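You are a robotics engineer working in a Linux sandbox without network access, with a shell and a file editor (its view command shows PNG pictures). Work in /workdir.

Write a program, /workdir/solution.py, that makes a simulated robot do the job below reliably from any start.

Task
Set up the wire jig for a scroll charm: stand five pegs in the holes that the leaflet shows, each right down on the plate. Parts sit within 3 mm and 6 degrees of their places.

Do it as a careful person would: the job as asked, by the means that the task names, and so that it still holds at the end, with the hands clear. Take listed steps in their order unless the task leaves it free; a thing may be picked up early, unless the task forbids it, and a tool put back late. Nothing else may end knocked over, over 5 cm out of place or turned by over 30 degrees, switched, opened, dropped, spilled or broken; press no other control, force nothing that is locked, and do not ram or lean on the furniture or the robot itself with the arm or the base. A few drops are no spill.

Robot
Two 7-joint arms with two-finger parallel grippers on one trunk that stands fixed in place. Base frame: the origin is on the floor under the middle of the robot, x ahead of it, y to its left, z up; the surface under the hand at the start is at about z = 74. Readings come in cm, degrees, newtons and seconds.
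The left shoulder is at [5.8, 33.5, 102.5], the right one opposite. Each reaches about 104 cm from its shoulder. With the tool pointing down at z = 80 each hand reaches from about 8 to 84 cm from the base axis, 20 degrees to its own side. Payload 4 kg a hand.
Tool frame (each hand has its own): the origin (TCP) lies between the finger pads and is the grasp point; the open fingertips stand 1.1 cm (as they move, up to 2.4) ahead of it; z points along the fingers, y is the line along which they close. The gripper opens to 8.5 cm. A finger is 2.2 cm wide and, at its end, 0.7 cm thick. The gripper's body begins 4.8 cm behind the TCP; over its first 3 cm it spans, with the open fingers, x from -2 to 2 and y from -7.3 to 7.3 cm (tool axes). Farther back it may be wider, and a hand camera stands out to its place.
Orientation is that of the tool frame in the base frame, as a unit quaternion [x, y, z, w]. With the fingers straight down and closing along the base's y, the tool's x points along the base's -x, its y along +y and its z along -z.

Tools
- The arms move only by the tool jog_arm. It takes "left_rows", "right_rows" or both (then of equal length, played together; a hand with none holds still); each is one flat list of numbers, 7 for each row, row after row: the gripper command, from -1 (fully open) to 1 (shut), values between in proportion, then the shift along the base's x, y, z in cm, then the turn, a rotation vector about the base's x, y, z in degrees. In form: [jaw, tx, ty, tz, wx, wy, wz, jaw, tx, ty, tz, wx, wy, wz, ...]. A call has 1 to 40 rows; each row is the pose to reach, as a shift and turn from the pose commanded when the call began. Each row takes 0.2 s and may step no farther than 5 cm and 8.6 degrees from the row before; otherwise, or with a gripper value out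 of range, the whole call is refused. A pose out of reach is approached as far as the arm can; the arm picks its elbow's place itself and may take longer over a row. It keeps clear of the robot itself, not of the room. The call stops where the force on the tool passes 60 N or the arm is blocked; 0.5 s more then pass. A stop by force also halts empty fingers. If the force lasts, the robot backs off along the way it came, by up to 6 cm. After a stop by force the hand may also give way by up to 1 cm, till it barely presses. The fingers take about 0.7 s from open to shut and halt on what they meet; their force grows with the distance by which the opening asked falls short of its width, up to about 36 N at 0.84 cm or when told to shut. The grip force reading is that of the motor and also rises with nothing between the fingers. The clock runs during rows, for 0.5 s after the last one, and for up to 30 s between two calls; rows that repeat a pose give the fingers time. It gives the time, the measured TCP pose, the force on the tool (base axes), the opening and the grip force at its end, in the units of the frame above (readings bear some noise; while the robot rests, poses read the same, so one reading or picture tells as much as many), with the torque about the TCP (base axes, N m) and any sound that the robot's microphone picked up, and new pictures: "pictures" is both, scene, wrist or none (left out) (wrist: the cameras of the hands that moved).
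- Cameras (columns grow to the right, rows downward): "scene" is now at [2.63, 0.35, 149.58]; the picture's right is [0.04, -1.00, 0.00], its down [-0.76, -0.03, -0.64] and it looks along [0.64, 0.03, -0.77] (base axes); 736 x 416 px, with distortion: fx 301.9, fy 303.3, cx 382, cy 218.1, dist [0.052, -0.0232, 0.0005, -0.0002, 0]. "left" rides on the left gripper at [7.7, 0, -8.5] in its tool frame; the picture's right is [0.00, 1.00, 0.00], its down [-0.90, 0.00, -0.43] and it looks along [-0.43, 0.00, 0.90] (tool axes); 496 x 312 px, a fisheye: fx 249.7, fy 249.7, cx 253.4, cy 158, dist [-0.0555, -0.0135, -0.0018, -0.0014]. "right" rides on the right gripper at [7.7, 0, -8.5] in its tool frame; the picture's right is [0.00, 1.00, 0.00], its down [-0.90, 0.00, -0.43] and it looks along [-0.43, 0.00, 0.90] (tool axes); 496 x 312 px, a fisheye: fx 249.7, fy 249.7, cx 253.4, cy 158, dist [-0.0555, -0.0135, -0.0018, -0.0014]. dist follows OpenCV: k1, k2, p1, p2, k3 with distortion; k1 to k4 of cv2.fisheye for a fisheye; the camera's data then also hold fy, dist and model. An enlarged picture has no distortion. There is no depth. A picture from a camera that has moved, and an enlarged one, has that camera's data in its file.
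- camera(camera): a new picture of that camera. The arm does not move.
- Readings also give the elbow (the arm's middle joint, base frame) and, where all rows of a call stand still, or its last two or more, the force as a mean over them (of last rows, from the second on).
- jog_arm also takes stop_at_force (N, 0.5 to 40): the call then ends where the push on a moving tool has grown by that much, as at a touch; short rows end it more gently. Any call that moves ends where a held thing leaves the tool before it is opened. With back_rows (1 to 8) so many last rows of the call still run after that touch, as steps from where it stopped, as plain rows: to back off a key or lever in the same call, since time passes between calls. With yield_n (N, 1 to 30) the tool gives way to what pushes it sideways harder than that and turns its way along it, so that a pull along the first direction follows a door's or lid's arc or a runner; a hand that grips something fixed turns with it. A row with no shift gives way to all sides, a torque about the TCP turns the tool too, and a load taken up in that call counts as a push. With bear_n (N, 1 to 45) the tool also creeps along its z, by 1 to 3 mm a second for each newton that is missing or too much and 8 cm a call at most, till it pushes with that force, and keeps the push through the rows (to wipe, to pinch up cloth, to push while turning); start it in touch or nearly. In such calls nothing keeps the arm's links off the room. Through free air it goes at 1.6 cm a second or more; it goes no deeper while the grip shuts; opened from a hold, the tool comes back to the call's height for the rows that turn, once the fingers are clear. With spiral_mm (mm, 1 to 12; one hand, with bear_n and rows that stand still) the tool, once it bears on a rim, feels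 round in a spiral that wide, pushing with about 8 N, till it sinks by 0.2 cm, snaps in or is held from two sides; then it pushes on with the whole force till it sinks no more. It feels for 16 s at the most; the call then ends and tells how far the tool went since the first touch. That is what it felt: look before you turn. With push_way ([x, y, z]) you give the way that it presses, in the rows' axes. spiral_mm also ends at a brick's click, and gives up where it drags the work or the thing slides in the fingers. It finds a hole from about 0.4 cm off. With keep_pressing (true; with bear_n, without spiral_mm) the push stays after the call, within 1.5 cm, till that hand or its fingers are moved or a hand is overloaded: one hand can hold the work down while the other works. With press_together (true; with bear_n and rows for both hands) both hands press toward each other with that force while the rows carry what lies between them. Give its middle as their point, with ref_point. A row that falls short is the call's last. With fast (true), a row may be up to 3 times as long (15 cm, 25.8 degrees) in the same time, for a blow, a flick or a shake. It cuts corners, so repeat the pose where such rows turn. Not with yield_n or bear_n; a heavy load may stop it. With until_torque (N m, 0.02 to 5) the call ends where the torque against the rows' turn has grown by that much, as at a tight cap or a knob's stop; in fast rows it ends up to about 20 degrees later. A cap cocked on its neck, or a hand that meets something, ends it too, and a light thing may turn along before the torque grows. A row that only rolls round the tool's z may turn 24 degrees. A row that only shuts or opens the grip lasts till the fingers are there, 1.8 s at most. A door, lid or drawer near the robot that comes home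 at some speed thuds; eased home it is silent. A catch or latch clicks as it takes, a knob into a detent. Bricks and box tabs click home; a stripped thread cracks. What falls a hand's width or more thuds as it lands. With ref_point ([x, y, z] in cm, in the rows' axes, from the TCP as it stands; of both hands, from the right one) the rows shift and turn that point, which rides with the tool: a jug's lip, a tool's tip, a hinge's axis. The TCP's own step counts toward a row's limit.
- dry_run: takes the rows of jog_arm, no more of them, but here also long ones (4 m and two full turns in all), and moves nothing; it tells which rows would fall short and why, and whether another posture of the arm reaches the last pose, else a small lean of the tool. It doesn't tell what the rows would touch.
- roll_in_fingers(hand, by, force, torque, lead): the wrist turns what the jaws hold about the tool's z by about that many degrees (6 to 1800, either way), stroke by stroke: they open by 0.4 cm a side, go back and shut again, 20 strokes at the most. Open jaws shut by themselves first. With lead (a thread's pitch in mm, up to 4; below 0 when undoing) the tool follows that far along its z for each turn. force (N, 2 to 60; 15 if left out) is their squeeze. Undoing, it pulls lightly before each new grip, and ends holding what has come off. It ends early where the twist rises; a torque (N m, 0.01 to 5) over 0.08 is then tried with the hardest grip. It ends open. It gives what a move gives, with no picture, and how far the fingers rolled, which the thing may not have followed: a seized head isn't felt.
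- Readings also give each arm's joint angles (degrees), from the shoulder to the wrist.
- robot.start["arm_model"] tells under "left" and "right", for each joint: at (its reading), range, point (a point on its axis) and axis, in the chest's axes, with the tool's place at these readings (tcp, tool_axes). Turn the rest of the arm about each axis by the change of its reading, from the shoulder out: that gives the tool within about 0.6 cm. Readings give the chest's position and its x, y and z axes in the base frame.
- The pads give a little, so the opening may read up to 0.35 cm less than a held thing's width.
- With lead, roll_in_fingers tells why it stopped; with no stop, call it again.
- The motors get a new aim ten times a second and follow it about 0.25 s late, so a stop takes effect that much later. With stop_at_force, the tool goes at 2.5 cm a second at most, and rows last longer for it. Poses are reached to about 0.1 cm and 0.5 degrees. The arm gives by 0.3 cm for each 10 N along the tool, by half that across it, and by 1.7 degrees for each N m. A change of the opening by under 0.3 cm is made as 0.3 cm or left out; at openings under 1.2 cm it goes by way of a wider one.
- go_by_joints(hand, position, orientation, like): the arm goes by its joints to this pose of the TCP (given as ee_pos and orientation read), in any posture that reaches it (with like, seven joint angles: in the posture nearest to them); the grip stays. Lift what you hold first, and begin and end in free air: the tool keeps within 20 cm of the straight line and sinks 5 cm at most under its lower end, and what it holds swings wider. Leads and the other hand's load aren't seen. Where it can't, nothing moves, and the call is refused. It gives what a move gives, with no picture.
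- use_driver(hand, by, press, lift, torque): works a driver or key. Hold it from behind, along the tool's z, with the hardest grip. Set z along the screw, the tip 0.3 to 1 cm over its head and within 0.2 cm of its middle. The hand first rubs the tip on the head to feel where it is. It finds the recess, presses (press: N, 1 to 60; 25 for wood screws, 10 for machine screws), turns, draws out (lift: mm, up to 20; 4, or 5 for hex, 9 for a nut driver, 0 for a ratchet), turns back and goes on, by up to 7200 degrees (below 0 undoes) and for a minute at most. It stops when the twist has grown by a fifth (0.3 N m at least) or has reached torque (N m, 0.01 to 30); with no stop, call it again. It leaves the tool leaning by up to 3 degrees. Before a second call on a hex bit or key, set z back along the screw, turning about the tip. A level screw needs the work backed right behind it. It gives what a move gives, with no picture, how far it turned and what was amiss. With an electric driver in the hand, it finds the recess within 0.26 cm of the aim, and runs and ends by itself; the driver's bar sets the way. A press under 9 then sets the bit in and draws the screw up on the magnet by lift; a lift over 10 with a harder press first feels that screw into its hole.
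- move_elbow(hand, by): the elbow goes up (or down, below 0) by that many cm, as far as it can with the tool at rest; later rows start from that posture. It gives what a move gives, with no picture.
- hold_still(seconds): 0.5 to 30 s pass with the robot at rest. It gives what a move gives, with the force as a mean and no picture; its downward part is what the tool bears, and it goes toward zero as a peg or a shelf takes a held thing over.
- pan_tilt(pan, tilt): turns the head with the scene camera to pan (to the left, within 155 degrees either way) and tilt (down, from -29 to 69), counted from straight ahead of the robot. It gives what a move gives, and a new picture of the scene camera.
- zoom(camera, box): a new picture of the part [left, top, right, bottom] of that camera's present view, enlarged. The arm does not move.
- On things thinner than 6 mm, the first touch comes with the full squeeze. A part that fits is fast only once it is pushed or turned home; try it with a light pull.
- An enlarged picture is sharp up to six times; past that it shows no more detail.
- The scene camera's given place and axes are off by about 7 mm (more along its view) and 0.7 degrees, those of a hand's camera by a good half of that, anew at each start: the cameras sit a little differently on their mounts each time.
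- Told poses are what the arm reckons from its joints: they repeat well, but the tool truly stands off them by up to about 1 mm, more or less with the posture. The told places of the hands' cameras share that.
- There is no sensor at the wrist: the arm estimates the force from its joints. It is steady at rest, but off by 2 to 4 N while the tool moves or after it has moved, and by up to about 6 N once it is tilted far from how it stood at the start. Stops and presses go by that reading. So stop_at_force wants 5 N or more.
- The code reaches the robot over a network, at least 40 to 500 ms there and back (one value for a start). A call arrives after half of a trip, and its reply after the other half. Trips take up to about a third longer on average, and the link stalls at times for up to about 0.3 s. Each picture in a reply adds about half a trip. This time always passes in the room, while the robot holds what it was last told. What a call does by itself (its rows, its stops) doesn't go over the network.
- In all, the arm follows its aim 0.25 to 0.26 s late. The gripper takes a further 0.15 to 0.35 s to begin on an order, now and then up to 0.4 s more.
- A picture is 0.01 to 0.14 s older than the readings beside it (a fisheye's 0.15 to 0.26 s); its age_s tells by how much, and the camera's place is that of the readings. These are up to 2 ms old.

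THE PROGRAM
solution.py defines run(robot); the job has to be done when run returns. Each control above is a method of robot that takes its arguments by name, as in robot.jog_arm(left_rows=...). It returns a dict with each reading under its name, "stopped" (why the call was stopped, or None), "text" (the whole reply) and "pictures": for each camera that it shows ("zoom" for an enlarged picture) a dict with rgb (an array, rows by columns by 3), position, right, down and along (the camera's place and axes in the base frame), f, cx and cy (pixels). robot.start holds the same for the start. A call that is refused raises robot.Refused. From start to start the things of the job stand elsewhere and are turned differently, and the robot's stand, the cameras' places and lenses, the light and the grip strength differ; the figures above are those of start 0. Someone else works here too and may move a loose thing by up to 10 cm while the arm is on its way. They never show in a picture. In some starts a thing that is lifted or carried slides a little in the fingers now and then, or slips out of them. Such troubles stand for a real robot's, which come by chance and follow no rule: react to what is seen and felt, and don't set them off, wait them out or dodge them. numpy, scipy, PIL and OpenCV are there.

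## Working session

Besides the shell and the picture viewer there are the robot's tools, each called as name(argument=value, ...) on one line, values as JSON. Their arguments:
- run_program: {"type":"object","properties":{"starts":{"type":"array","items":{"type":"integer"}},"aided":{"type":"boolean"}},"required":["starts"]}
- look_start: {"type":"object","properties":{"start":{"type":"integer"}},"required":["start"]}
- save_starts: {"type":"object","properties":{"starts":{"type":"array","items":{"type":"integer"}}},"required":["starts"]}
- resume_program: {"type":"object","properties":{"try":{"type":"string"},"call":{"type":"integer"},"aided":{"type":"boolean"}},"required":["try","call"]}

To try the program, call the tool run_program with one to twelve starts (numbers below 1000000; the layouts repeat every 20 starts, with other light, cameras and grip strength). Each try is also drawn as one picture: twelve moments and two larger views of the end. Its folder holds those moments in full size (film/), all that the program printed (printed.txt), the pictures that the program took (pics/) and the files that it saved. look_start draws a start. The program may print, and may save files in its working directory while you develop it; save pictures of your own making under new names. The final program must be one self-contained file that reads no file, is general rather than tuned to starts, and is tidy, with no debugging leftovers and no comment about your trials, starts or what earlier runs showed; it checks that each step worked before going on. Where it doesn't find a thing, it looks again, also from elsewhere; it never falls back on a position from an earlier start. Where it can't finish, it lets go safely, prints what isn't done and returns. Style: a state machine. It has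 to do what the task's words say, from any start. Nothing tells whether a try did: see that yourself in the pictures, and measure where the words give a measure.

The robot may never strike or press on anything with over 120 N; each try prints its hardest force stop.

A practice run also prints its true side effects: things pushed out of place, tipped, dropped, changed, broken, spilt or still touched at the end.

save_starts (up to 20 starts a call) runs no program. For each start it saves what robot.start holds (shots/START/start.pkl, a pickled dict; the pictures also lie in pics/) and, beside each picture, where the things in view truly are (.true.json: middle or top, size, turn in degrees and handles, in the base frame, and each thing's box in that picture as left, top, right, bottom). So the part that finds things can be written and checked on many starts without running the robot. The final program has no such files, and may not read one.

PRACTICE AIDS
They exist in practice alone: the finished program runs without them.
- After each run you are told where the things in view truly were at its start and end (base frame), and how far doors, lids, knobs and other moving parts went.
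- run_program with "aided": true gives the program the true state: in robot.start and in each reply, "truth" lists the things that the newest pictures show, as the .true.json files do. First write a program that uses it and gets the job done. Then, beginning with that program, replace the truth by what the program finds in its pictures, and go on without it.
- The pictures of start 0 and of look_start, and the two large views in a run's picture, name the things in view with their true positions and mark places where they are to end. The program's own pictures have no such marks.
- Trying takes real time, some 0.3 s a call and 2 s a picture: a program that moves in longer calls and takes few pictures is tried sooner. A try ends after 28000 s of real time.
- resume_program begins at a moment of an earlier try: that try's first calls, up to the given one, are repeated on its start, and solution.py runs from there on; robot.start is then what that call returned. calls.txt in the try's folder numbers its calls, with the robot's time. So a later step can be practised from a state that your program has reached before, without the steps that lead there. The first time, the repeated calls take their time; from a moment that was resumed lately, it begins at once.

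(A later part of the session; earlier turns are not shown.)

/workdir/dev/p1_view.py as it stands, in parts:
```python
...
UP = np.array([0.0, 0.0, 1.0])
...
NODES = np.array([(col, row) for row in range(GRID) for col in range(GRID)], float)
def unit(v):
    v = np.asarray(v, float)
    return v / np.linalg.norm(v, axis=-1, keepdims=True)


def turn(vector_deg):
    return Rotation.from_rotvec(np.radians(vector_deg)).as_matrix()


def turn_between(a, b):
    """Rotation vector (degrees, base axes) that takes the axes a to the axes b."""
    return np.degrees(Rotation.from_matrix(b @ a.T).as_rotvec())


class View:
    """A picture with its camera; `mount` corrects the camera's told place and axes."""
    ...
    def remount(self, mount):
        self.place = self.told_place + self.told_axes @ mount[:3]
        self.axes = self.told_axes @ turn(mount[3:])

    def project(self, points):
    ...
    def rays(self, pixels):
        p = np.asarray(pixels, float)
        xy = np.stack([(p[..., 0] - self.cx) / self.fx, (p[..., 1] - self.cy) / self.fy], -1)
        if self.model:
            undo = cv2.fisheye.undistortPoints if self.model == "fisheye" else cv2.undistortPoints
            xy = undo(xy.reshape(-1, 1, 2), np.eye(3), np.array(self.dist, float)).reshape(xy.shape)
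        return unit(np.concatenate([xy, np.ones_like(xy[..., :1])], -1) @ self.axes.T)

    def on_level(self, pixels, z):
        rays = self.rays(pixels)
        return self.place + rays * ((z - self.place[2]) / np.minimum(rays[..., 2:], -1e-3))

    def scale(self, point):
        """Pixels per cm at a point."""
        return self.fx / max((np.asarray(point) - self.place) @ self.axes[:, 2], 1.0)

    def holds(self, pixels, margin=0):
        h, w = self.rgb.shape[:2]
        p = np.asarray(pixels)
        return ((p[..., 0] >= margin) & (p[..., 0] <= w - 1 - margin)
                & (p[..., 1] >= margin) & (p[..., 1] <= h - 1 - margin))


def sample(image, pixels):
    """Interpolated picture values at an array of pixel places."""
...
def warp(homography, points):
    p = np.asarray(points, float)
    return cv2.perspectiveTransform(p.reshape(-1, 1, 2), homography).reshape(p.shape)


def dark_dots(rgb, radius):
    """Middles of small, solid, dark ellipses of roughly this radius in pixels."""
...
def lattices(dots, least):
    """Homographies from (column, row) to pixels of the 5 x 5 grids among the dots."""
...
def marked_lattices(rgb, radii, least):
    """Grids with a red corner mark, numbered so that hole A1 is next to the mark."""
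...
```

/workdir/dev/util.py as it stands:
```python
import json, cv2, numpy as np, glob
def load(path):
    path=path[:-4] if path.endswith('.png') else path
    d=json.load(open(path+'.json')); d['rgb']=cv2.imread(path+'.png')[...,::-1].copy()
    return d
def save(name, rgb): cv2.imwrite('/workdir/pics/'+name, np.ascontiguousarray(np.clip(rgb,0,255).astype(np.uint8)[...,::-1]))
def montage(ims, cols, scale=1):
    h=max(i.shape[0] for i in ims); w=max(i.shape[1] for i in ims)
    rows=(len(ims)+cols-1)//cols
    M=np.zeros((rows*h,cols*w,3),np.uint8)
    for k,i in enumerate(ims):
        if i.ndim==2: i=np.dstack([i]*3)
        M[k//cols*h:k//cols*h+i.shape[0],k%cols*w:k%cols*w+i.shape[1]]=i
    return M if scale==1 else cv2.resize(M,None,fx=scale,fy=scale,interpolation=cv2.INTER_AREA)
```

```bash
cd /workdir/dev && cat > p2_hand.py <<'EOF'


def tool_axes(yaw, lean):
    """Fingers down, leaning `lean` degrees away from the camera's side, turned by `yaw`."""
    return turn([0, 0, yaw]) @ turn([0, -lean, 0]) @ np.diag([-1.0, 1.0, -1.0])


class Hand:
    """One arm with its gripper and camera."""

    def __init__(self, robot, name):
        self.robot, self.name = robot, name
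        self.side = 1 if name == "left" else -1
        self.jaw = -1.0
        self.mount = np.zeros(6)
        self.note(robot.start)
        self.lens = View(robot.start["pictures"][name])
        self.eye = (self.lens.told_place - self.place) @ self.axes
        self.eye_axes = self.axes.T @ self.lens.told_axes

    def note(self, reply):
        self.place = np.array(reply[self.name + "_ee_pos"], float)
        self.axes = Rotation.from_quat(reply[self.name + "_orientation"]).as_matrix()
        self.gap = reply[self.name + "_finger_gap"]
        self.force = np.array(reply[self.name + "_force"], float)
        self.stopped = reply.get("stopped")
        return reply

    def jog(self, rows, **options):
        flat = [float(v) for row in rows for v in row]
        return self.note(self.robot.jog_arm(**{self.name + "_rows": flat}, **options))

    def rows_to(self, place, axes=None, step=3.0):
        """Rows along a straight line that start and end gently."""
        shift = np.asarray(place, float) - self.place
        spin = np.zeros(3) if axes is None else turn_between(self.axes, axes)
        count = int(np.ceil(1.3 * max(np.linalg.norm(shift) / step, np.linalg.norm(spin) / 7.5, 0.5)))
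        t = np.arange(1, min(count, 39) + 1) / min(count, 39)
        t = 0.5 * t + 0.5 * t * t * (3 - 2 * t)
        return [[self.jaw, *(shift * s), *(spin * s)] for s in [*t, 1.0]]

    def move(self, place, axes=None, step=3.0, **options):
        return self.jog(self.rows_to(place, axes, step), **options)

    def set_gap(self, gap):
        self.jaw = float(np.clip(1 - gap / 4.25, -1, 1))
        return self.jog([[self.jaw, 0, 0, 0, 0, 0, 0]] * 2)

    def look(self):
        return View(self.robot.camera(camera=self.name)["pictures"][self.name], self.mount)

    def zoom(self, point, half):
        """An enlarged picture that reaches `half` cm to each side of a point."""
        self.lens.told_place = self.place + self.axes @ self.eye
        self.lens.told_axes = self.axes @ self.eye_axes
        self.lens.remount(self.mount)
        return View(zoom_on(self.robot, self.name, self.lens, point, half, half), self.mount)


def zoom_on(robot, camera, view, point, half_wide, half_high):
    h, w = view.rgb.shape[:2]
    half = np.array([half_wide, half_high]) * view.fx / np.linalg.norm(point - view.place)
    half = np.clip(half, 15, [w / 2 - 1, h / 2 - 1])
    middle = np.clip(view.project(point), half, np.array([w - 1, h - 1]) - half)
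    box = [int(round(v)) for v in (*(middle - half), *(middle + half))]
    return robot.zoom(camera=camera, box=box)["pictures"]["zoom"]
EOF
cat > x1.py <<'EOF'

import pickle
def run(robot):
    L,R=Hand(robot,'left'),Hand(robot,'right')
    truth={t['name'].split()[0]:np.array(t['centre']) for t in robot.start['truth']}
    L.move([42,42,104]); R.move([42,-42,104])
    sc=View(robot.pan_tilt(pan=0,tilt=45)['pictures']['scene'])
    v=View(zoom_on(robot,'scene',sc,np.array([66,0,76.]),25,14))
    H=marked_lattices(v.rgb,[2.5,3.5],18)[0]
    P=v.on_level(warp(H,NODES),76.2); C=P[12]
    print(C)
    for h,col in ((R,'red'),(L,'black')):
        for yaw,lean,d in [(0,25,24),(-35,20,24),(30,20,24),(0,5,24),(0,35,20),(0,25,19)]:
            A=tool_axes(yaw*-h.side,lean)
            along=A@h.eye_axes[:,2]
            tgt=C-d*along-A@h.eye
            r=h.move(tgt,A)
            print(h.name,(h.place-tgt).round(2),turn_between(h.axes,A).round(2),r[h.name+'_joint angles'],r['stopped'])
            h.zoom(C,7.5)
        A=tool_axes(0,25)
        pg=truth[col].copy(); pg[2]=77.8
        h.move(h.place+[0,0,4]);
        h.move(pg+[-3,0,7],A); h.set_gap(4.8 if col=='red' else 3.2)
        h.look(); h.zoom(pg,3)
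        tip=np.array([pg[0],pg[1],75.8+0.95])
        h.move(tip-2.35*A[:,2]+[0,0,3],A)
        r=h.move(tip-2.35*A[:,2],A,step=1.0,stop_at_force=8)
        print(r['stopped'],h.place,h.force,h.gap)
        h.zoom(pg,2.5)
        r=h.set_gap(0); print(r['text'])
        h.zoom(pg-[0,0,1],2.5)
        r=h.move(h.place+[0,0,4],step=1); print(h.force,h.gap,r['stopped'])
        h.look()
        h.zoom(pg+[0,0,2.5],2.5)
        robot.camera(camera='scene')
        zoom_on(robot,'scene',sc,pg+[0,0,4],10,6)
        r=h.move(h.place-[0,0,2.5],step=1)
        r=h.move(h.place-[0,0,1.8],step=0.3,stop_at_force=8); print(r['stopped'],h.place,h.force,h.gap)
        h.set_gap(5)
        h.move(h.place+[0,0,10]); h.set_gap(8.5)
        h.move([42,42*h.side,100],tool_axes(0,0))
EOF
cat p1_view.py p2_hand.py x1.py > ../solution.py
```

```text
(no output)
```

run_program(starts=[0], aided=true)

```text
start 0: the program ran to its end; ended at 124 s after 70 calls; force stops 0; side effects: none; picture: runs/005_start0/film.png
truly, at the start (base frame, cm): red jig peg middle [61.6, -32.8, 76.3], turned -107.0 degrees; blue jig peg middle [65.8, 25.7, 76.3], turned -120.0 degrees; green jig peg middle [65.1, -21.3, 76.3], turned -107.0 degrees; yellow jig peg middle [68.8, 30.9, 76.3], turned -120.0 degrees; black jig peg middle [62.8, 20.5, 76.3], turned -120.0 degrees; purple jig peg middle [63.3, -27.0, 76.3], turned -107.0 degrees; peg block middle [63.3, -27.0, 74.9], turned -107.0 degrees; peg block middle [65.8, 25.7, 74.9], turned -120.0 degrees
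truly, at the end (base frame, cm): red jig peg middle [61.6, -32.8, 76.3], turned -107.0 degrees; blue jig peg middle [65.8, 25.7, 76.3], turned -120.0 degrees; green jig peg middle [65.1, -21.3, 76.3], turned -107.0 degrees; yellow jig peg middle [68.8, 30.9, 76.3], turned -120.0 degrees; black jig peg middle [62.9, 20.5, 76.3], turned -120.0 degrees; purple jig peg middle [63.3, -27.0, 76.3], turned -107.0 degrees; peg block middle [63.3, -27.0, 74.9], turned -107.0 degrees; peg block middle [65.8, 25.7, 74.9], turned -120.0 degrees
88] [1.  0.8 0.8] 4.84
t: 46.2
left_ee_pos: [41.96, 42.04, 104.05]
left_orientation: [0.0, 1.0, 0.0, 0.001]
left_force: [-0.7, -0.4, -0.4]
left_mean force: [-0.67, -0.31, -0.35]
left_moment: [0.09, -0.13, -0.13]
left_finger_gap: 8.52
left_finger_force: 0.2
left_joint angles: [-68.0, 28.7, -81.2, 95.6, 28.8, 80.8, 163.1]
left_elbow: [12.41, 51.69, 139.7]
right_ee_pos: [60.63, -32.78, 78.93]
right_orientation: [0.001, 0.976, 0.001, 0.218]
right_force: [1.0, 1.1, 1.9]
right_mean force: [0.89, 0.92, 1.4]
right_moment: [-0.13, 0.01, -0.1]
right_finger_gap: 3.0
right_finger_force: 35.7
right_joint angles: [-16.7, 42.9, -24.4, 112.0, 84.6, 15.4, 101.0]
right_elbow: [33.1, -41.69, 133.5]
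right joints allow a turn about the tool's z of: [360.0, -70.0]
chest position: [0.01, -0.0, 102.5]
chest axes: [[1.0, 0.0, 0.0], [0.0, 1.0, 0.0], [0.0, 0.0, 1.0]]
head pan, tilt: [0.0, 44.9]
[ 1.6  0.4 -1.1] 3.0 None
None [ 60.63 -32.77  78.94] [ 1.2 -0.6  5.2] 3.0
left [ 0.03 -0.05 -0.07] [-0.06 -0.04 -0.25] [13.0, 50.7, -43.9, 82.6, 65.4, 54.0, 100.5] None
left [-0.03 -0.02  0.01] [-0.08 -0.11  0.13] [27.3, 61.0, -37.1, 49.7, 53.2, 78.4, 85.4] None
left [0.1  0.04 0.09] [0.1  0.01 0.15] [-3.4, 55.2, -57.7, 80.3, 59.3, 53.0, 145.6] None
left [-0.07 -0.08 -0.12] [ 0.1  -0.19  0.23] [14.6, 63.7, -50.2, 43.3, 47.2, 82.6, 133.4] None
left [0.01 0.08 0.17] [-0.04  0.17 -0.25] [21.7, 49.3, -28.1, 91.2, 80.2, 41.0, 80.1] None
left [ 0.01  0.04 -0.11] [ 0.27  0.07 -0.17] [13.2, 55.9, -41.4, 77.1, 66.6, 51.7, 103.5] None
None [61.75 20.53 78.89] [-0.2 -0.4  0.9] 3.24
t: 102.8
left_ee_pos: [61.77, 20.53, 78.93]
left_orientation: [-0.004, 0.976, -0.002, 0.216]
left_force: [-0.3, -0.4, 1.0]
left_mean force: [-0.27, -0.39, 0.99]
left_moment: [0.17, -0.1, 0.22]
left_finger_gap: 1.28
left_finger_force: 35.6
left_joint angles: [-6.2, 47.9, -34.4, 105.7, 82.4, 30.2, 92.8]
left_elbow: [36.71, 37.02, 131.0]
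right_ee_pos: [42.03, -41.96, 100.0]
right_orientation: [-0.001, 1.0, -0.001, 0.0]
right_force: [0.6, -0.6, -1.0]
right_mean force: [0.54, -0.55, -1.03]
right_moment: [0.13, 0.18, 0.06]
right_finger_gap: 8.52
right_finger_force: 0.1
right_joint angles: [-65.3, 28.9, -75.4, 100.9, 29.3, 73.5, 162.8]
right_elbow: [13.4, -51.41, 139.61]
left joints allow a turn about the tool's z of: [80.0, -360.0]
chest position: [0.01, -0.0, 102.5]
chest axes: [[1.0, 0.0, 0.0], [0.0, 1.0, 0.0], [0.0, 0.0, 1.0]]
head pan, tilt: [0.0, 44.9]
[-1.9  0.6  0.9] 1.28 None
None [61.88 20.46 78.9 ] [-0.5  0.7  5.1] 1.28
```

```bash
cd /workdir/dev; head -9 ../runs/005_start0/printed.txt; ls ../runs/005_start0/pics/*.png | xargs -n1 basename | tr '\n' ' '; python3 -c "
from util import *
fs=sorted(glob.glob('../runs/005_start0/pics/*.png'))
fs=[f for f in fs if 'zoom' in f]
print([(f[-12:-4],load(f)['f']) for f in fs])
save('m.png',montage([load(f)['rgb'] for f in fs[1:7]],3,0.8))
save('m2.png',montage([load(f)['rgb'] for f in fs[8:11]+fs[19:22]],3))
"
```

```text
[70.21693299  1.18411012 76.2       ]
right [ 0.06 -0.02  0.01] [ 0.2  -0.18  0.16] [17.9, 50.5, -39.1, 78.9, 61.0, 53.8, 102.8] None
right [-0.01  0.01 -0.04] [-0.06  0.19 -0.15] [31.5, 62.4, -32.5, 43.9, 49.4, 79.5, 87.5] None
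right [-0.01 -0.01  0.04] [-0.33  0.18  0.17] [1.0, 54.2, -53.6, 78.1, 56.1, 52.0, 145.7] None
right [-0.04  0.06 -0.06] [-0.09 -0.3  -0.46] [18.9, 64.9, -46.6, 37.3, 44.4, 84.4, 135.2] None
right [ 0.02 -0.08  0.09] [ 0.04 -0.2   0.25] [26.2, 49.7, -24.2, 87.5, 74.4, 40.5, 83.6] None
right [ 0.01  0.02 -0.11] [-0.14 -0.04  0.09] [18.0, 55.8, -36.9, 73.4, 61.7, 51.5, 105.7] None
None [ 60.61 -32.78  78.88] [1.  0.8 0.8] 4.84
t: 46.2
000_left.png 000_right.png 000_scene.png 004_scene.png 005_zoom.png 008_zoom.png 010_zoom.png 013_zoom.png 015_zoom.png 018_zoom.png 020_zoom.png 025_right.png 026_zoom.png 030_zoom.png 032_zoom.png 035_right.png 036_zoom.png 037_scene.png 038_zoom.png 049_zoom.png 051_zoom.png 054_zoom.png 056_zoom.png 059_zoom.png 061_zoom.png 066_left.png 067_zoom.png 071_zoom.png 073_zoom.png 076_left.png 077_zoom.png 078_scene.png 079_zoom.png [('005_zoom', 1438.9), ('008_zoom', 730.8), ('010_zoom', 732.0), ('013_zoom', 730.8), ('015_zoom', 730.8), ('018_zoom', 585.6), ('020_zoom', 544.2), ('026_zoom', 1421.0), ('030_zoom', 1127.9), ('032_zoom', 1214.6), ('036_zoom', 1271.4), ('038_zoom', 3325.0), ('049_zoom', 725.9), ('051_zoom', 732.0), ('054_zoom', 730.8), ('056_zoom', 724.7), ('059_zoom', 585.6), ('061_zoom', 544.2), ('067_zoom', 1439.8), ('071_zoom', 1159.5), ('073_zoom', 1245.9), ('077_zoom', 1258.5), ('079_zoom', 3239.2)]
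```

View /workdir/pics/m.png

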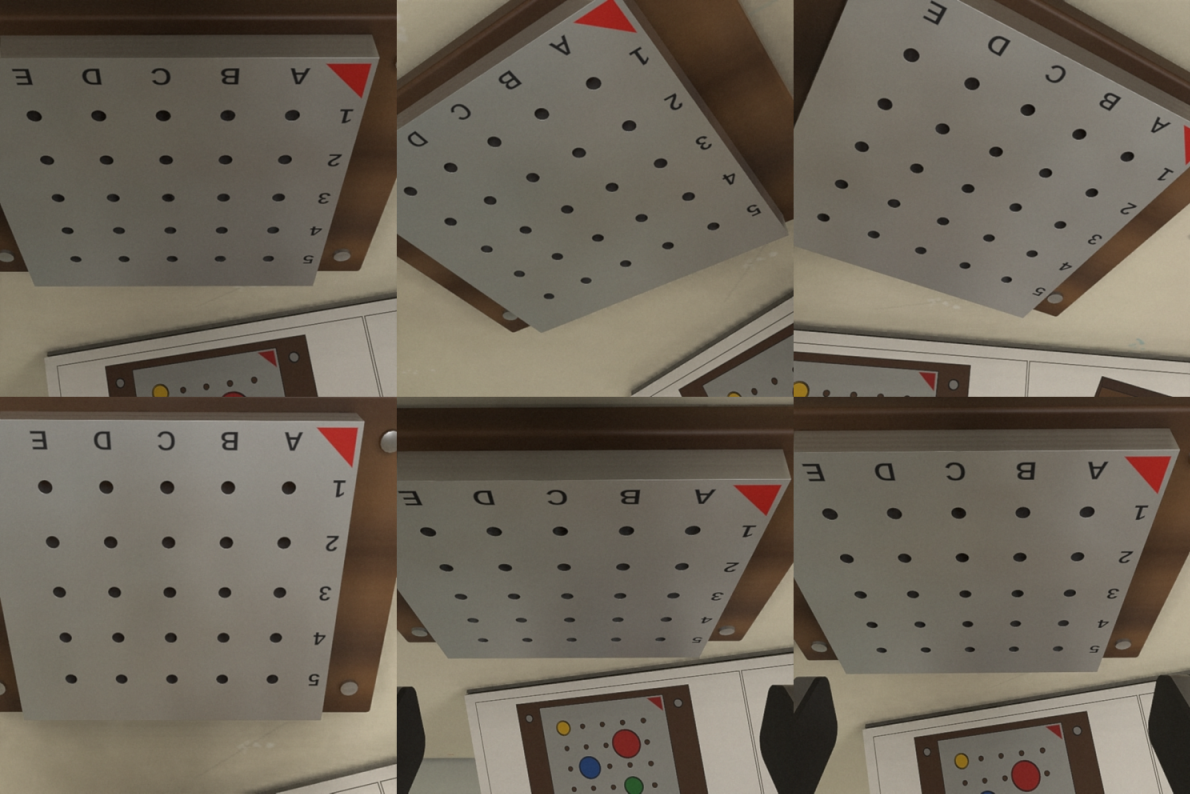

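View /workdir/pics/m2.png

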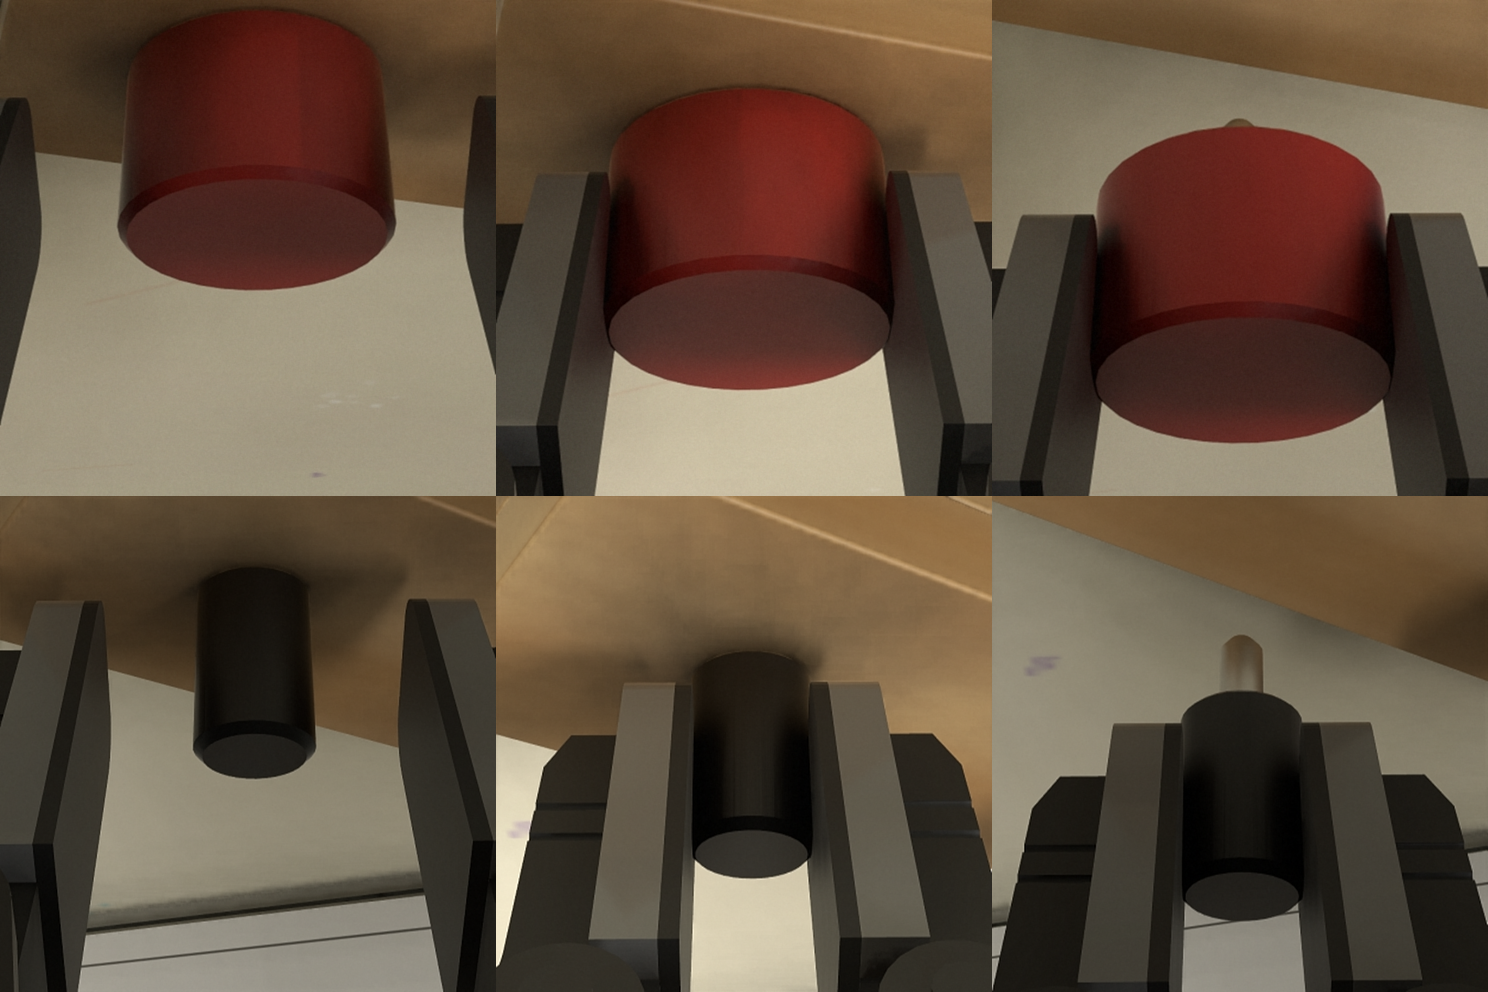

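```bash
cd /workdir/dev && cat > t2.py <<'EOF'
from p1_view import *
from util import *
import itertools
np.set_printoptions(precision=3,suppress=True)
def holes(j):
    R=turn([0,0,j[3]])
    return np.array(j[:3])+np.c_[NODES[:,1]-2,2-NODES[:,0],np.zeros(25)]*j[4]@R.T
for name,ids in (('right',[8,10,13,15,18,20]),('left',[49,51,54,56,59,61])):
    obs=[]
    for i in ids:
        v=View(load(f'../runs/005_start0/pics/{i:03d}_zoom'))
        dots=dark_dots(v.rgb,0.25*v.scale([70,0,76.2]))
        L=lattices(dots,15)
        P=holes([69.6,0,76.2,0,2.2])
        uv=warp(L[0],NODES)
        W=v.on_level(uv,76.2); 
        idx=cKDTree(W-W.mean(0)).query(P-P.mean(0))[1]
        d,k=cKDTree(dots).query(uv[idx]); ok=d<2
        obs.append((v,np.nonzero(ok)[0],dots[k[ok]]))
        # single view fit
        def r1(m):
            v.remount(m); return (v.project(P[ok])-dots[k[ok]]).ravel()
        f=least_squares(r1,np.zeros(6)); print(name,i,len(dots),ok.sum(),f.x,np.sqrt(np.mean(f.fun**2)).round(3))
    def solve(sel,fixp=False):
        def res(x):
            P=holes([*x[6:10],2.2 if fixp else x[10]]); out=[]
            for s in sel:
                v,k,uv=obs[s]; v.remount(x[:6]); out.append((v.project(P[k])-uv).ravel())
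            return np.concatenate(out+[x[:3]/0.4*3,x[3:6]/0.4*3])
        f=least_squares(res,[0,0,0,0,0,0,69.6,0,76.2,0,2.2])
        print(sel,f.x,np.sqrt(np.mean(f.fun[:-6]**2)).round(2))
    solve(range(6)); solve(range(6),True); solve([1,2,3,4],True); solve([0,1,2],True);solve([1,2,3,5],True)
EOF
python3 t2.py
```

```text
right 8 29 25 [-0.112 -0.543  0.198 -0.302  0.221  0.294] 0.076
right 10 27 25 [-0.301 -0.471  0.268 -0.251  0.2    0.239] 0.05
right 13 25 25 [ 0.119 -0.539  0.224 -0.332  0.255  0.297] 0.05
right 15 25 25 [-0.07  -0.543  0.308 -0.249  0.28   0.257] 0.038Traceback (most recent call last):
  File "/workdir/dev/t2.py", line 15, in <module>
    uv=warp(L[0],NODES)
            ~^^^
IndexError: list index out of range
```

```bash
cd /workdir/dev && python3 - <<'EOF'
s=open('t2.py').read()
s=s.replace("L=lattices(dots,15)","G=v.on_level(dots,76.2)[:,:2]; L=lattices(G,15)")
s=s.replace("uv=warp(L[0],NODES)","uv=v.project(np.c_[warp(L[0],NODES),np.full(25,76.2)])")
open('t2.py','w').write(s)
EOF
python3 t2.py
```

```text
right 8 29 25 [-0.112 -0.543  0.198 -0.302  0.221  0.294] 0.076
right 10 27 25 [-0.301 -0.471  0.268 -0.251  0.2    0.239] 0.05
right 13 25 25 [ 0.119 -0.539  0.224 -0.332  0.255  0.297] 0.05
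right 15 25 25 [-0.07  -0.543  0.308 -0.249  0.28   0.257] 0.038
right 18 44 25 [-0.074 -0.515  0.127 -0.374  0.212  0.293] 0.092
right 20 33 25 [-0.072 -0.526  0.192 -0.316  0.224  0.295] 0.064
range(0, 6) [-0.009 -0.027  0.27  -0.155  0.129  0.231 70.012  0.03  76.448 -0.007
  2.205] 0.45
range(0, 6) [-0.01  -0.023  0.32  -0.152  0.132  0.23  70.013  0.032 76.451 -0.004
  2.2  ] 0.44
[1, 2, 3, 4] [-0.048 -0.017  0.302 -0.145  0.228  0.142 70.016  0.023 76.456  0.115
  2.2  ] 0.32
[0, 1, 2] [-0.015  0.027  0.26  -0.155  0.143  0.167 70.014  0.042 76.526  0.061
  2.2  ] 0.4
[1, 2, 3, 5] [-0.033  0.009  0.286 -0.114  0.193  0.138 70.015  0.023 76.477  0.107
  2.2  ] 0.31
left 49 28 25 [-0.227 -0.657  0.063  0.089  0.677  0.285] 0.066
left 51 25 25 [ 0.055 -0.625  0.156  0.112  0.646  0.261] 0.06
left 54 26 25 [-0.392 -0.638  0.159  0.155  0.636  0.264] 0.056
left 56 25 25 [-0.177 -0.688  0.228  0.173  0.611  0.253] 0.039
left 59 38 25 [-0.181 -0.652 -0.009  0.035  0.56   0.292] 0.136
left 61 33 25 [-0.189 -0.683  0.073  0.137  0.668  0.282] 0.058
range(0, 6) [-0.156 -0.304  0.032  0.009  0.529  0.244 70.021 -0.018 76.381 -0.032
  2.226] 0.43
range(0, 6) [-0.169 -0.279  0.276  0.023  0.563  0.224 70.026 -0.006 76.4    0.003
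  2.2  ] 0.44
[1, 2, 3, 4] [-0.2   -0.212  0.241  0.153  0.64   0.14  70.027 -0.011 76.427  0.125
  2.2  ] 0.31
[0, 1, 2] [-0.042 -0.227  0.258  0.148  0.26   0.299 70.017 -0.006 76.401 -0.227
  2.2  ] 0.49
[1, 2, 3, 5] [-0.143 -0.236  0.239  0.055  0.497  0.204 70.024 -0.016 76.457 -0.013
  2.2  ] 0.24
```

```bash
cd /workdir/dev && cat > p3_peg.py <<'EOF'


# The kit's pegs: diameter in cm and hue in degrees.
KIT = {"red": (3.0, 0), "purple": (2.7, 272), "blue": (2.4, 217), "green": (2.0, 125),
       "yellow": (1.6, 47), "black": (1.3, None)}
BODY, CHAMFER = 2.0, 0.12
PIN, PIN_RADIUS, TAPER, TIP_RADIUS = 1.0, 0.235, 0.15, 0.13


def likeness(rgb, colour, light):
    """0 to 1 for each pixel: how much it looks like the peg; `light` is the table's colour."""
    even = np.asarray(rgb, np.float32) * np.float32(TABLE_TINT / light)
    hsv = cv2.cvtColor(even.reshape(1, -1, 3), cv2.COLOR_RGB2HSV).reshape(even.shape)
    hue, sat, value = hsv[..., 0], hsv[..., 1], hsv[..., 2]

    def ramp(x, zero, one):
        return np.clip((x - zero) / (one - zero), 0, 1)

    if colour == "black":
        return ramp(value, 0.42, 0.26) * ramp(sat * value, 0.13, 0.07)
    off = np.abs((hue - KIT[colour][1] + 180) % 360 - 180)
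    if colour == "yellow":
        return ramp(off, 11, 6) * ramp(sat, 0.42, 0.62)
    wide = {"red": 18, "green": 45}.get(colour, 28)
    return ramp(off, wide, 0.6 * wide) * ramp(sat, 0.2, 0.4) * ramp(sat * value, 0.02, 0.06)


TABLE_TINT = np.array([1.0, 0.97, 0.85])


def table_light(view):
    """The colour of the bright, pale surface that fills much of a wide picture."""
    pixels = view.rgb[::3, ::3].reshape(-1, 3).astype(float)
    top = pixels.max(1)
    pale = pixels[(pixels.min(1) > 0.6 * top) & (top > 0.7 * np.percentile(top, 85))]
    return np.maximum(np.median(pale if len(pale) > 50 else pixels, 0), 20)


class Peg:
    """A peg's pose: `foot` is the middle of its body's underside, `axis` points to its top."""

    def __init__(self, colour, foot, axis=UP):
        self.colour, self.radius = colour, KIT[colour][0] / 2
        self.foot, self.axis = np.array(foot, float), unit(axis)
        self.score = 0.0

    def at(self, height):
        return self.foot + height * self.axis

    def tilt(self):
        return np.degrees(np.arccos(np.clip(self.axis[2], -1, 1)))

    def across(self):
        a = unit(np.cross(self.axis, np.eye(3)[np.abs(self.axis).argmin()]))
        return a, np.cross(self.axis, a)

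    def outline(self, view):
        """Convex outline of the body in a picture."""
        a, b = self.across()
        t = np.linspace(0, 2 * np.pi, 24, endpoint=False)[:, None]
        ring = np.cos(t) * a + np.sin(t) * b
        rims = ((0, self.radius), (BODY - CHAMFER, self.radius), (BODY, self.radius - CHAMFER))
        points = np.concatenate([self.at(h) + r * ring for h, r in rims])
        return cv2.convexHull(view.project(points).astype(np.float32))

    def edges(self, eye, with_pin):
        """Visible edge points, their directions, and their kind: 1 outline, 0 crease, 2 pin."""
        a, b = self.across()
        r, slope = self.radius, np.degrees(np.arctan2(PIN_RADIUS - TIP_RADIUS, TAPER))
        rims = [(0, r, -90, 0, 56, 1), (BODY - CHAMFER, r, 0, 45, 56, 1), (BODY, r - CHAMFER, 45, 90, 56, 1)]
        walls = [(0.1, BODY - CHAMFER - 0.1, r, 10, 1)]
        if with_pin:
            rims += [(-PIN, TIP_RADIUS, -90, -slope, 14, 2), (TAPER - PIN, PIN_RADIUS, -slope, 0, 14, 2)]
            walls += [(TAPER - PIN, -0.05, PIN_RADIUS, 7, 2)]
        points, ways, kinds = [], [], []
        for height, radius, below, above, count, kind in rims:
            t = np.linspace(0, 2 * np.pi, count, endpoint=False)[:, None]
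            out = np.cos(t) * a + np.sin(t) * b
            p = self.at(height) + radius * out
            sight = unit(eye - p)
            lower, upper = [np.sum((np.cos(e) * out + np.sin(e) * self.axis) * sight, 1) > 0
                            for e in np.radians([below, above])]
            keep = (lower ^ upper) if kind == 2 else (lower | upper)
            points.append(p[keep])
            ways.append(np.cross(self.axis, out)[keep])
            kinds.append(np.where(lower & upper, 0, kind)[keep])
        toward = eye - self.foot
        toward = toward - (toward @ self.axis) * self.axis
        far = np.linalg.norm(toward)
        for low, high, radius, count, kind in walls:
            for side in (-1, 1) if far > 1.5 * r else ():
                c = radius / far
                out = c * toward / far + side * np.sqrt(1 - c * c) * np.cross(self.axis, toward / far)
                points.append(self.at(np.linspace(low, high, count)[:, None]) + radius * out)
                ways.append(np.tile(self.axis, (count, 1)))
                kinds.append(np.full(count, kind))
        points, ways, kinds = map(np.concatenate, (points, ways, kinds))
        line = points[:, None] + unit(eye - points)[:, None] * np.arange(0.05, 4, 0.08)[:, None] - self.foot
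        height = line @ self.axis
        inside = (height > 0) & (height < BODY) & (np.sum(line**2, -1) - height**2 < (r + 0.03)**2)
        keep = ~((kinds == 2) & inside.any(1))
        return points[keep], ways[keep], kinds[keep]


class PegPicture:
    """A view made ready for finding the edges of the peg of one colour."""

    def __init__(self, view, colour, light, hidden=None):
        self.view, self.hidden = view, hidden
        smooth = cv2.GaussianBlur(view.rgb.astype(np.float32), (0, 0), 1.0)
        self.like = likeness(smooth, colour, light)
        self.layers = np.dstack([np.log(smooth + 25), self.like])

    def match(self, peg, with_pin, reach):
        """Edge points of the model, their normals, and the edges found within `reach` cm."""
        points, ways, kinds = peg.edges(self.view.place, with_pin)
        pixels = self.view.project(points)
        keep = self.view.holds(pixels, 4)
        if self.hidden:
            keep &= ~self.hidden(points)
        points, ways, kinds, pixels = points[keep], ways[keep], kinds[keep], pixels[keep]
        if len(points) < 8:
            return None
        along = unit(self.view.project(points + 0.01 * ways) - pixels + 1e-9)
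        normals = along[:, ::-1] * [1, -1]
        outward = np.sum(normals * (pixels - self.view.project(peg.at(BODY / 2))), 1)
        normals *= np.where(outward < 0, -1, 1)[:, None]
        span = max(int(reach * self.view.scale(peg.foot)), 2)
        steps = np.arange(-span - 3, span + 4)
        lines = pixels[:, None] + normals[:, None] * steps[:, None]
        profile = sum(sample(self.layers, lines + k * along[:, None]) for k in (-1.5, 0, 1.5)) / 3
        change = np.linalg.norm(profile[:, 4:-2, :3] - profile[:, 2:-4, :3], axis=2)
        inner, outer = profile[:, :-6, 3], profile[:, 6:, 3]
        rim = (kinds == 1)[:, None]
        gain = np.where(rim, 0.35 + 0.65 * np.clip(inner - outer, 0, 1), 1.0)
        gain = np.where((kinds == 0)[:, None], 0.2 + 0.8 * np.maximum(inner, outer), gain)
        merit = np.sqrt(change) * gain * np.exp(-0.5 * (steps[3:-3] / span)**2)
        merit[:, 1:-1] *= (change[:, 1:-1] >= change[:, :-2]) & (change[:, 1:-1] >= change[:, 2:])
        best = merit[:, 1:-1].argmax(1) + 1
        line = np.arange(len(best))
        left, mid, right = (change[line, best + k] for k in (-1, 0, 1))
        offset = steps[3:-3][best] + np.clip(0.5 * (left - right) / np.minimum(left - 2 * mid + right, -1e-6), -1, 1)
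        weight = np.clip((mid - 0.04) / 0.16, 0, 1) * gain[line, best] * (merit[line, best] > 0)
        return points, normals, pixels, offset, weight * np.where(kinds == 0, 0.6, 1.0), kinds


def fit_peg(start, pictures, with_pin, give, reaches=(0.4, 0.3, 0.2, 0.12, 0.08, 0.05, 0.04)):
    """Fit a peg to its edges. `give` is the doubt about the start: cm along x, y, z, and degrees."""
    peg = Peg(start.colour, start.foot, start.axis)
    firm = 1 / np.array([*give[:3], *np.radians([give[3]] * 2)])
    for reach in reaches:
        a, b = peg.across()
        pivot = peg.at(BODY / 2)
        leaned = np.cross(start.axis, peg.axis)
        drift = np.array([*(pivot - start.at(BODY / 2)), leaned @ a, leaned @ b])
        rows, misses, weights, slacks = [], [], [], []
        for picture in pictures:
            found = picture.match(peg, with_pin, reach)
            if found is None:
                continue
            points, normals, pixels, offset, weight, _ = found
            moves = [*np.eye(3), np.cross(a, points - pivot), np.cross(b, points - pivot)]
            rows.append(np.stack([np.sum((picture.view.project(points + 1e-3 * m) - pixels) * normals, 1) / 1e-3
                                  for m in moves], 1))
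            misses.append(offset)
            weights.append(weight)
            slacks.append(np.full(len(offset), max(0.25 * reach * picture.view.scale(peg.foot), 0.6)))
        if not rows:
            return peg
        rows, misses, weights, slacks = map(np.concatenate, (rows, misses, weights, slacks))
        step = np.zeros(5)
        for widen in (3, 2, 1, 1, 1):
            trust = weights / (1 + ((misses - rows @ step) / (widen * slacks))**2) / (3 * slacks)**2
            step = np.linalg.solve(rows.T @ (rows * trust[:, None]) + np.diag(firm**2),
                                   rows.T @ (misses * trust) - firm**2 * drift)
        axis = unit(peg.axis + np.cross(step[3] * a + step[4] * b, peg.axis))
        peg = Peg(peg.colour, pivot + step[:3] - axis * BODY / 2, axis)
        peg.score = float(np.mean(weights * np.exp(-0.5 * ((misses - rows @ step) / (1.5 * slacks))**2)))
    return peg
EOF
cat > build.sh <<'EOF'
cd /workdir/dev
cat p1_view.py p2_hand.py p3_peg.py > lib.py
EOF
bash build.sh
cat >> util.py <<'EOF'
def draw(pic, peg, with_pin, k=1):
    im=cv2.resize(pic.view.rgb,None,fx=k,fy=k,interpolation=cv2.INTER_CUBIC) if k!=1 else pic.view.rgb.copy()
    im=(255*(im/255.)**0.7).astype(np.uint8)
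    m=pic.match(peg,with_pin,0.05)
    if m is not None:
        for p,o,w,kind in zip(m[2],m[3],m[4],m[5]):
            good=abs(o)<1.2 and w>0.2
            cv2.circle(im,tuple(int(round(v*16)) for v in (p+0.5)*k-0.5),20,(0,255,0) if good else (255,0,255),-1,cv2.LINE_AA,4)
    return im
EOF
cat > t3.py <<'EOF'
import lib
from lib import *
from util import *
import time
np.set_printoptions(precision=3,suppress=True)
M={'red':np.array([-0.01,-0.023,0.32,-0.152,0.132,0.23]),'black':np.array([-0.169,-0.279,0.276,0.023,0.563,0.224])}
d='../runs/005_start0/pics/'
ims=[]
for col,ids,wide,xy in (('red',[26,30,32,36],'025_right',[61.6,-32.8]),('black',[67,71,73,77],'066_left',[62.8,20.5])):
    light=table_light(View(load(d+wide))); print(light)
    pics=[PegPicture(View(load(d+f'{i:03d}_zoom'),M[col]),col,light) for i in ids]
    t=time.time()
    p=fit_peg(Peg(col,[*xy,75.8]),pics[:2],False,(1,1,1,10)); print('two',p.foot,p.axis,p.score,time.time()-t)
    for k in range(4):
        q=fit_peg(Peg(col,[*xy,75.8+4*(k==3)]),[pics[k]],k==3,(1,1,1,10)); print(k,q.foot,q.axis,round(q.score,2))
        if k: ims.append(draw(pics[k],q,k==3))
save('m.png',montage(ims,3))
EOF
python3 t3.py
```

```text
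[172. 162. 139.]
two [ 61.674 -32.712  75.89 ] [-0.     0.006  1.   ] 0.4517964251036799 0.02710270881652832
0 [ 61.703 -32.715  75.861] [-0.001  0.007  1.   ] 0.51
1 [ 61.819 -32.698  75.837] [-0.003  0.006  1.   ] 0.41
2 [ 61.846 -32.744  75.813] [-0.003  0.013  1.   ] 0.4
3 [ 61.749 -32.761  79.795] [-0.003 -0.004  1.   ] 0.47
[173. 166. 143.]
two [62.904 20.533 75.767] [-0.022  0.001  1.   ] 0.4795043516647329 0.026484251022338867
0 [62.912 20.535 75.752] [-0.015  0.003  1.   ] 0.49
1 [63.008 20.535 75.726] [-0.027 -0.001  1.   ] 0.55
2 [63.033 20.543 75.707] [-0.033 -0.003  0.999] 0.34
3 [63.028 20.509 79.702] [-0.027 -0.015  1.   ] 0.46
```

View /workdir/pics/m.png

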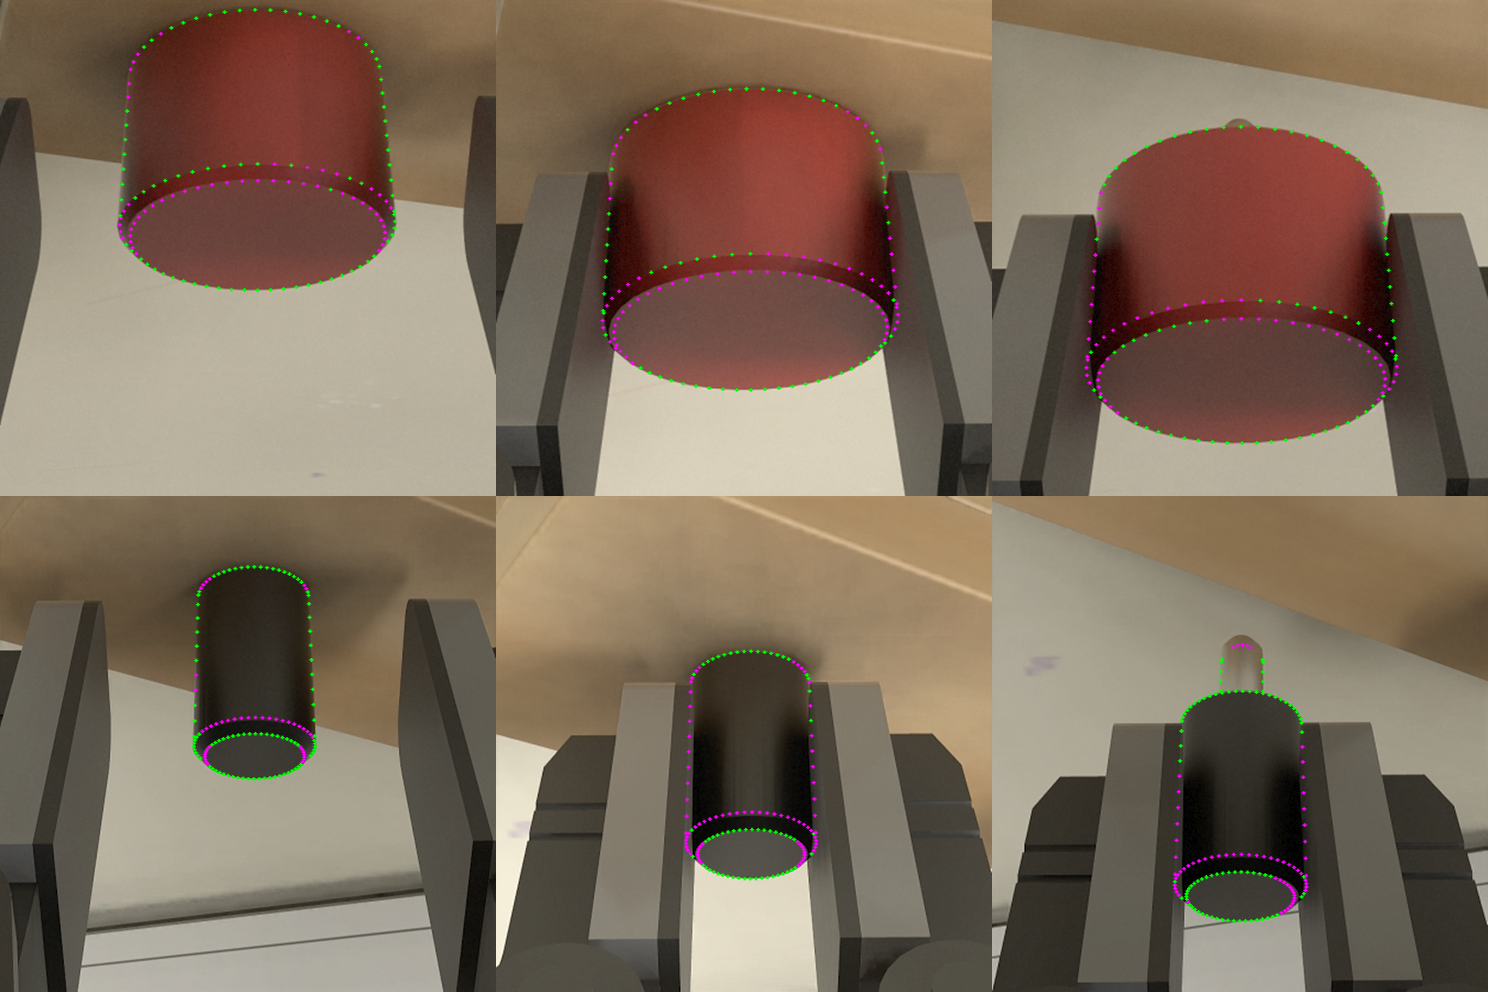

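```bash
cd /workdir/dev && cat > t4.py <<'EOF'
import lib
from lib import *
from util import *
np.set_printoptions(precision=3,suppress=True)
M={'red':np.array([-0.01,-0.023,0.32,-0.152,0.132,0.23]),'black':np.array([-0.169,-0.279,0.276,0.023,0.563,0.224])}
d='../runs/005_start0/pics/'
D=[]
for col,ids,wide,xy in (('red',[26,30,32,36],'025_right',[61.6,-32.8]),('black',[67,71,73,77],'066_left',[62.8,20.5])):
    light=table_light(View(load(d+wide)))
    D.append((col,xy,[PegPicture(View(load(d+f'{i:03d}_zoom'),M[col]),col,light) for i in ids]))
for B in (1.96,2.0,2.04):
  for C in (0.08,0.1,0.12):
    lib.BODY,lib.CHAMFER=B,C
    out=[]
    for col,xy,pics in D:
        for k in (0,1,3):
            q=fit_peg(Peg(col,[*xy,75.8+4*(k==3)]),[pics[k]],False,(1,1,1,10)); out+=[q.score,q.axis[0],q.foot[2]]
    o=np.array(out).reshape(-1,3)
    print(B,C,o[:,0].round(2),o[:,1],o[:,2].round(2))
a=load(d+'077_zoom')['rgb'][120:220,200:300]
b=load(d+'079_zoom')['rgb']; c=load(d+'038_zoom')['rgb']
save('m.png',montage([cv2.resize(a,(416,416),interpolation=cv2.INTER_CUBIC),b[:,160:576],c[:,160:576]],3))
EOF
python3 t4.py
```

```text
1.96 0.08 [0.5  0.46 0.5  0.48 0.55 0.48] [ 0.001  0.005  0.001 -0.007  0.011  0.014] [75.86 75.88 79.84 75.73 75.76 79.74]
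1.96 0.1 [0.53 0.54 0.56 0.53 0.63 0.54] [ 0.007  0.003  0.003  0.002 -0.    -0.003] [75.92 75.9  79.87 75.79 75.79 79.77]
1.96 0.12 [0.48 0.45 0.48 0.48 0.54 0.47] [ 0.004 -0.003 -0.005 -0.    -0.017 -0.025] [75.96 75.91 79.87 75.87 75.82 79.81]
2.0 0.08 [0.53 0.46 0.52 0.48 0.57 0.5 ] [-0.006  0.005  0.005 -0.02   0.006  0.008] [75.76 75.81 79.77 75.62 75.65 79.63]
2.0 0.1 [0.55 0.5  0.55 0.53 0.64 0.54] [ 0.    -0.002 -0.003 -0.01  -0.01  -0.012] [75.82 75.83 79.77 75.68 75.69 79.67]
2.0 0.12 [0.51 0.41 0.47 0.49 0.55 0.45] [-0.001 -0.003 -0.003 -0.015 -0.027 -0.031] [75.86 75.84 79.8  75.75 75.73 79.71]
2.04 0.08 [0.51 0.44 0.47 0.46 0.53 0.51] [-0.013  0.006 -0.001 -0.033 -0.001 -0.   ] [75.66 75.77 79.68 75.51 75.55 79.53]
2.04 0.1 [0.55 0.49 0.48 0.51 0.59 0.52] [-0.007 -0.001 -0.01  -0.023 -0.02  -0.02 ] [75.71 75.79 79.68 75.56 75.6  79.57]
2.04 0.12 [0.52 0.39 0.44 0.48 0.51 0.44] [-0.007 -0.002 -0.003 -0.03  -0.036 -0.033] [75.75 75.81 79.71 75.65 75.63 79.6 ]
```

View /workdir/pics/m.png

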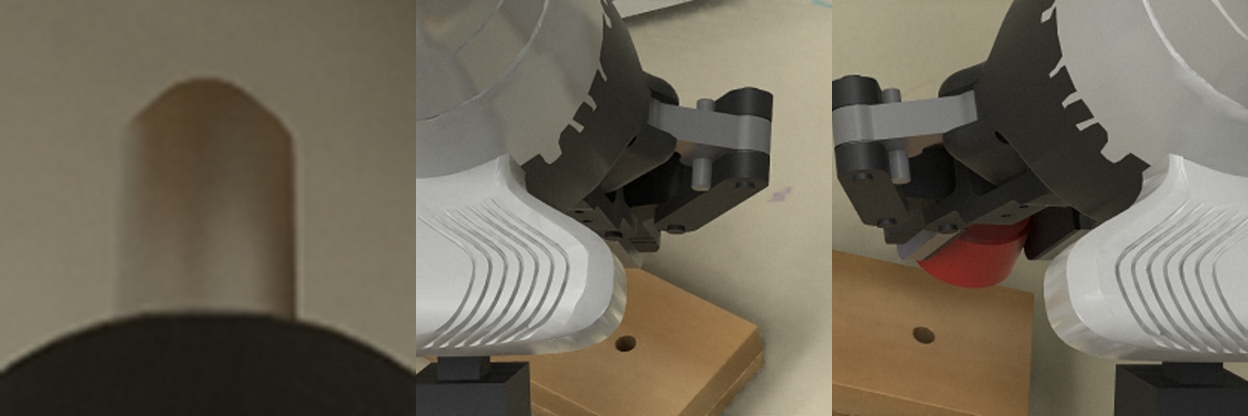

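```bash
cd /workdir/dev && sed -i 's/^BODY, CHAMFER = .*/BODY, CHAMFER = 1.98, 0.1/; s/^PIN, PIN_RADIUS, TAPER, TIP_RADIUS = .*/PIN, PIN_RADIUS, TAPER, TIP_RADIUS = 1.06, 0.23, 0.12, 0.11/' p3_peg.py && bash build.sh && cat > t5.py <<'EOF'
from lib import *
from util import *
np.set_printoptions(precision=3,suppress=True)
ims=[]
for s in (3,5,7,9):
    v=View(load(f'../runs/004_start{s}/pics/003_zoom'))
    light=table_light(View(load(f'../runs/004_start{s}/pics/002_scene')))
    H=marked_lattices(v.rgb,[1.5,2.2],15)[-1]
    g=np.stack(np.meshgrid(np.arange(-17,11,0.05),np.arange(17,-4,-0.05)),-1)
    im=sample(v.rgb,warp(H,g))
    ims.append(im.astype(np.uint8)); print(light)
save('m.png',montage(ims,2))
# finger tips
d='../runs/005_start0/pics/'
for f,m,px in (('032',[-0.01,-0.023,0.32,-0.152,0.132,0.23],[(112,173),(38,175)]),('030',[-0.01,-0.023,0.32,-0.152,0.132,0.23],[(26,98),(478,97)]),('073',[-0.169,-0.279,0.276,0.023,0.563,0.224],[(196,188),(128,186)]),('071',[-0.169,-0.279,0.276,0.023,0.563,0.224],[(103,105),(34,105)]),('020',[-0.01,-0.023,0.32,-0.152,0.132,0.23],[(42,352)])):
    v=View(load(d+f+'_zoom'),np.array(m))
    E=np.array([[0,1,0],[-0.9025,0,-0.4307],[-0.4307,0,0.9025]]).T
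    A=v.told_axes@E.T; T=v.told_place-A@[7.72,0,-8.45]
    o=(v.place-T)@A
    for p in px:
        r=v.rays(np.array(p))@A
        print(f,o+r*(1.1-o[0])/r[0])
EOF
python3 t5.py
```

```text
[169. 168. 152.]
[140. 138. 129.]
[151. 150. 130.]
[138. 141. 128.]
032 [ 1.1   -1.363  1.889]
032 [ 1.1   -2.081  1.859]
030 [ 1.1   -2.332  1.664]
030 [1.1   2.339 1.647]
073 [ 1.1   -0.557  2.263]
073 [ 1.1   -1.228  2.305]
071 [ 1.1   -1.571  2.182]
071 [ 1.1   -2.294  2.189]
020 [ 1.1   -4.054  0.572]
```

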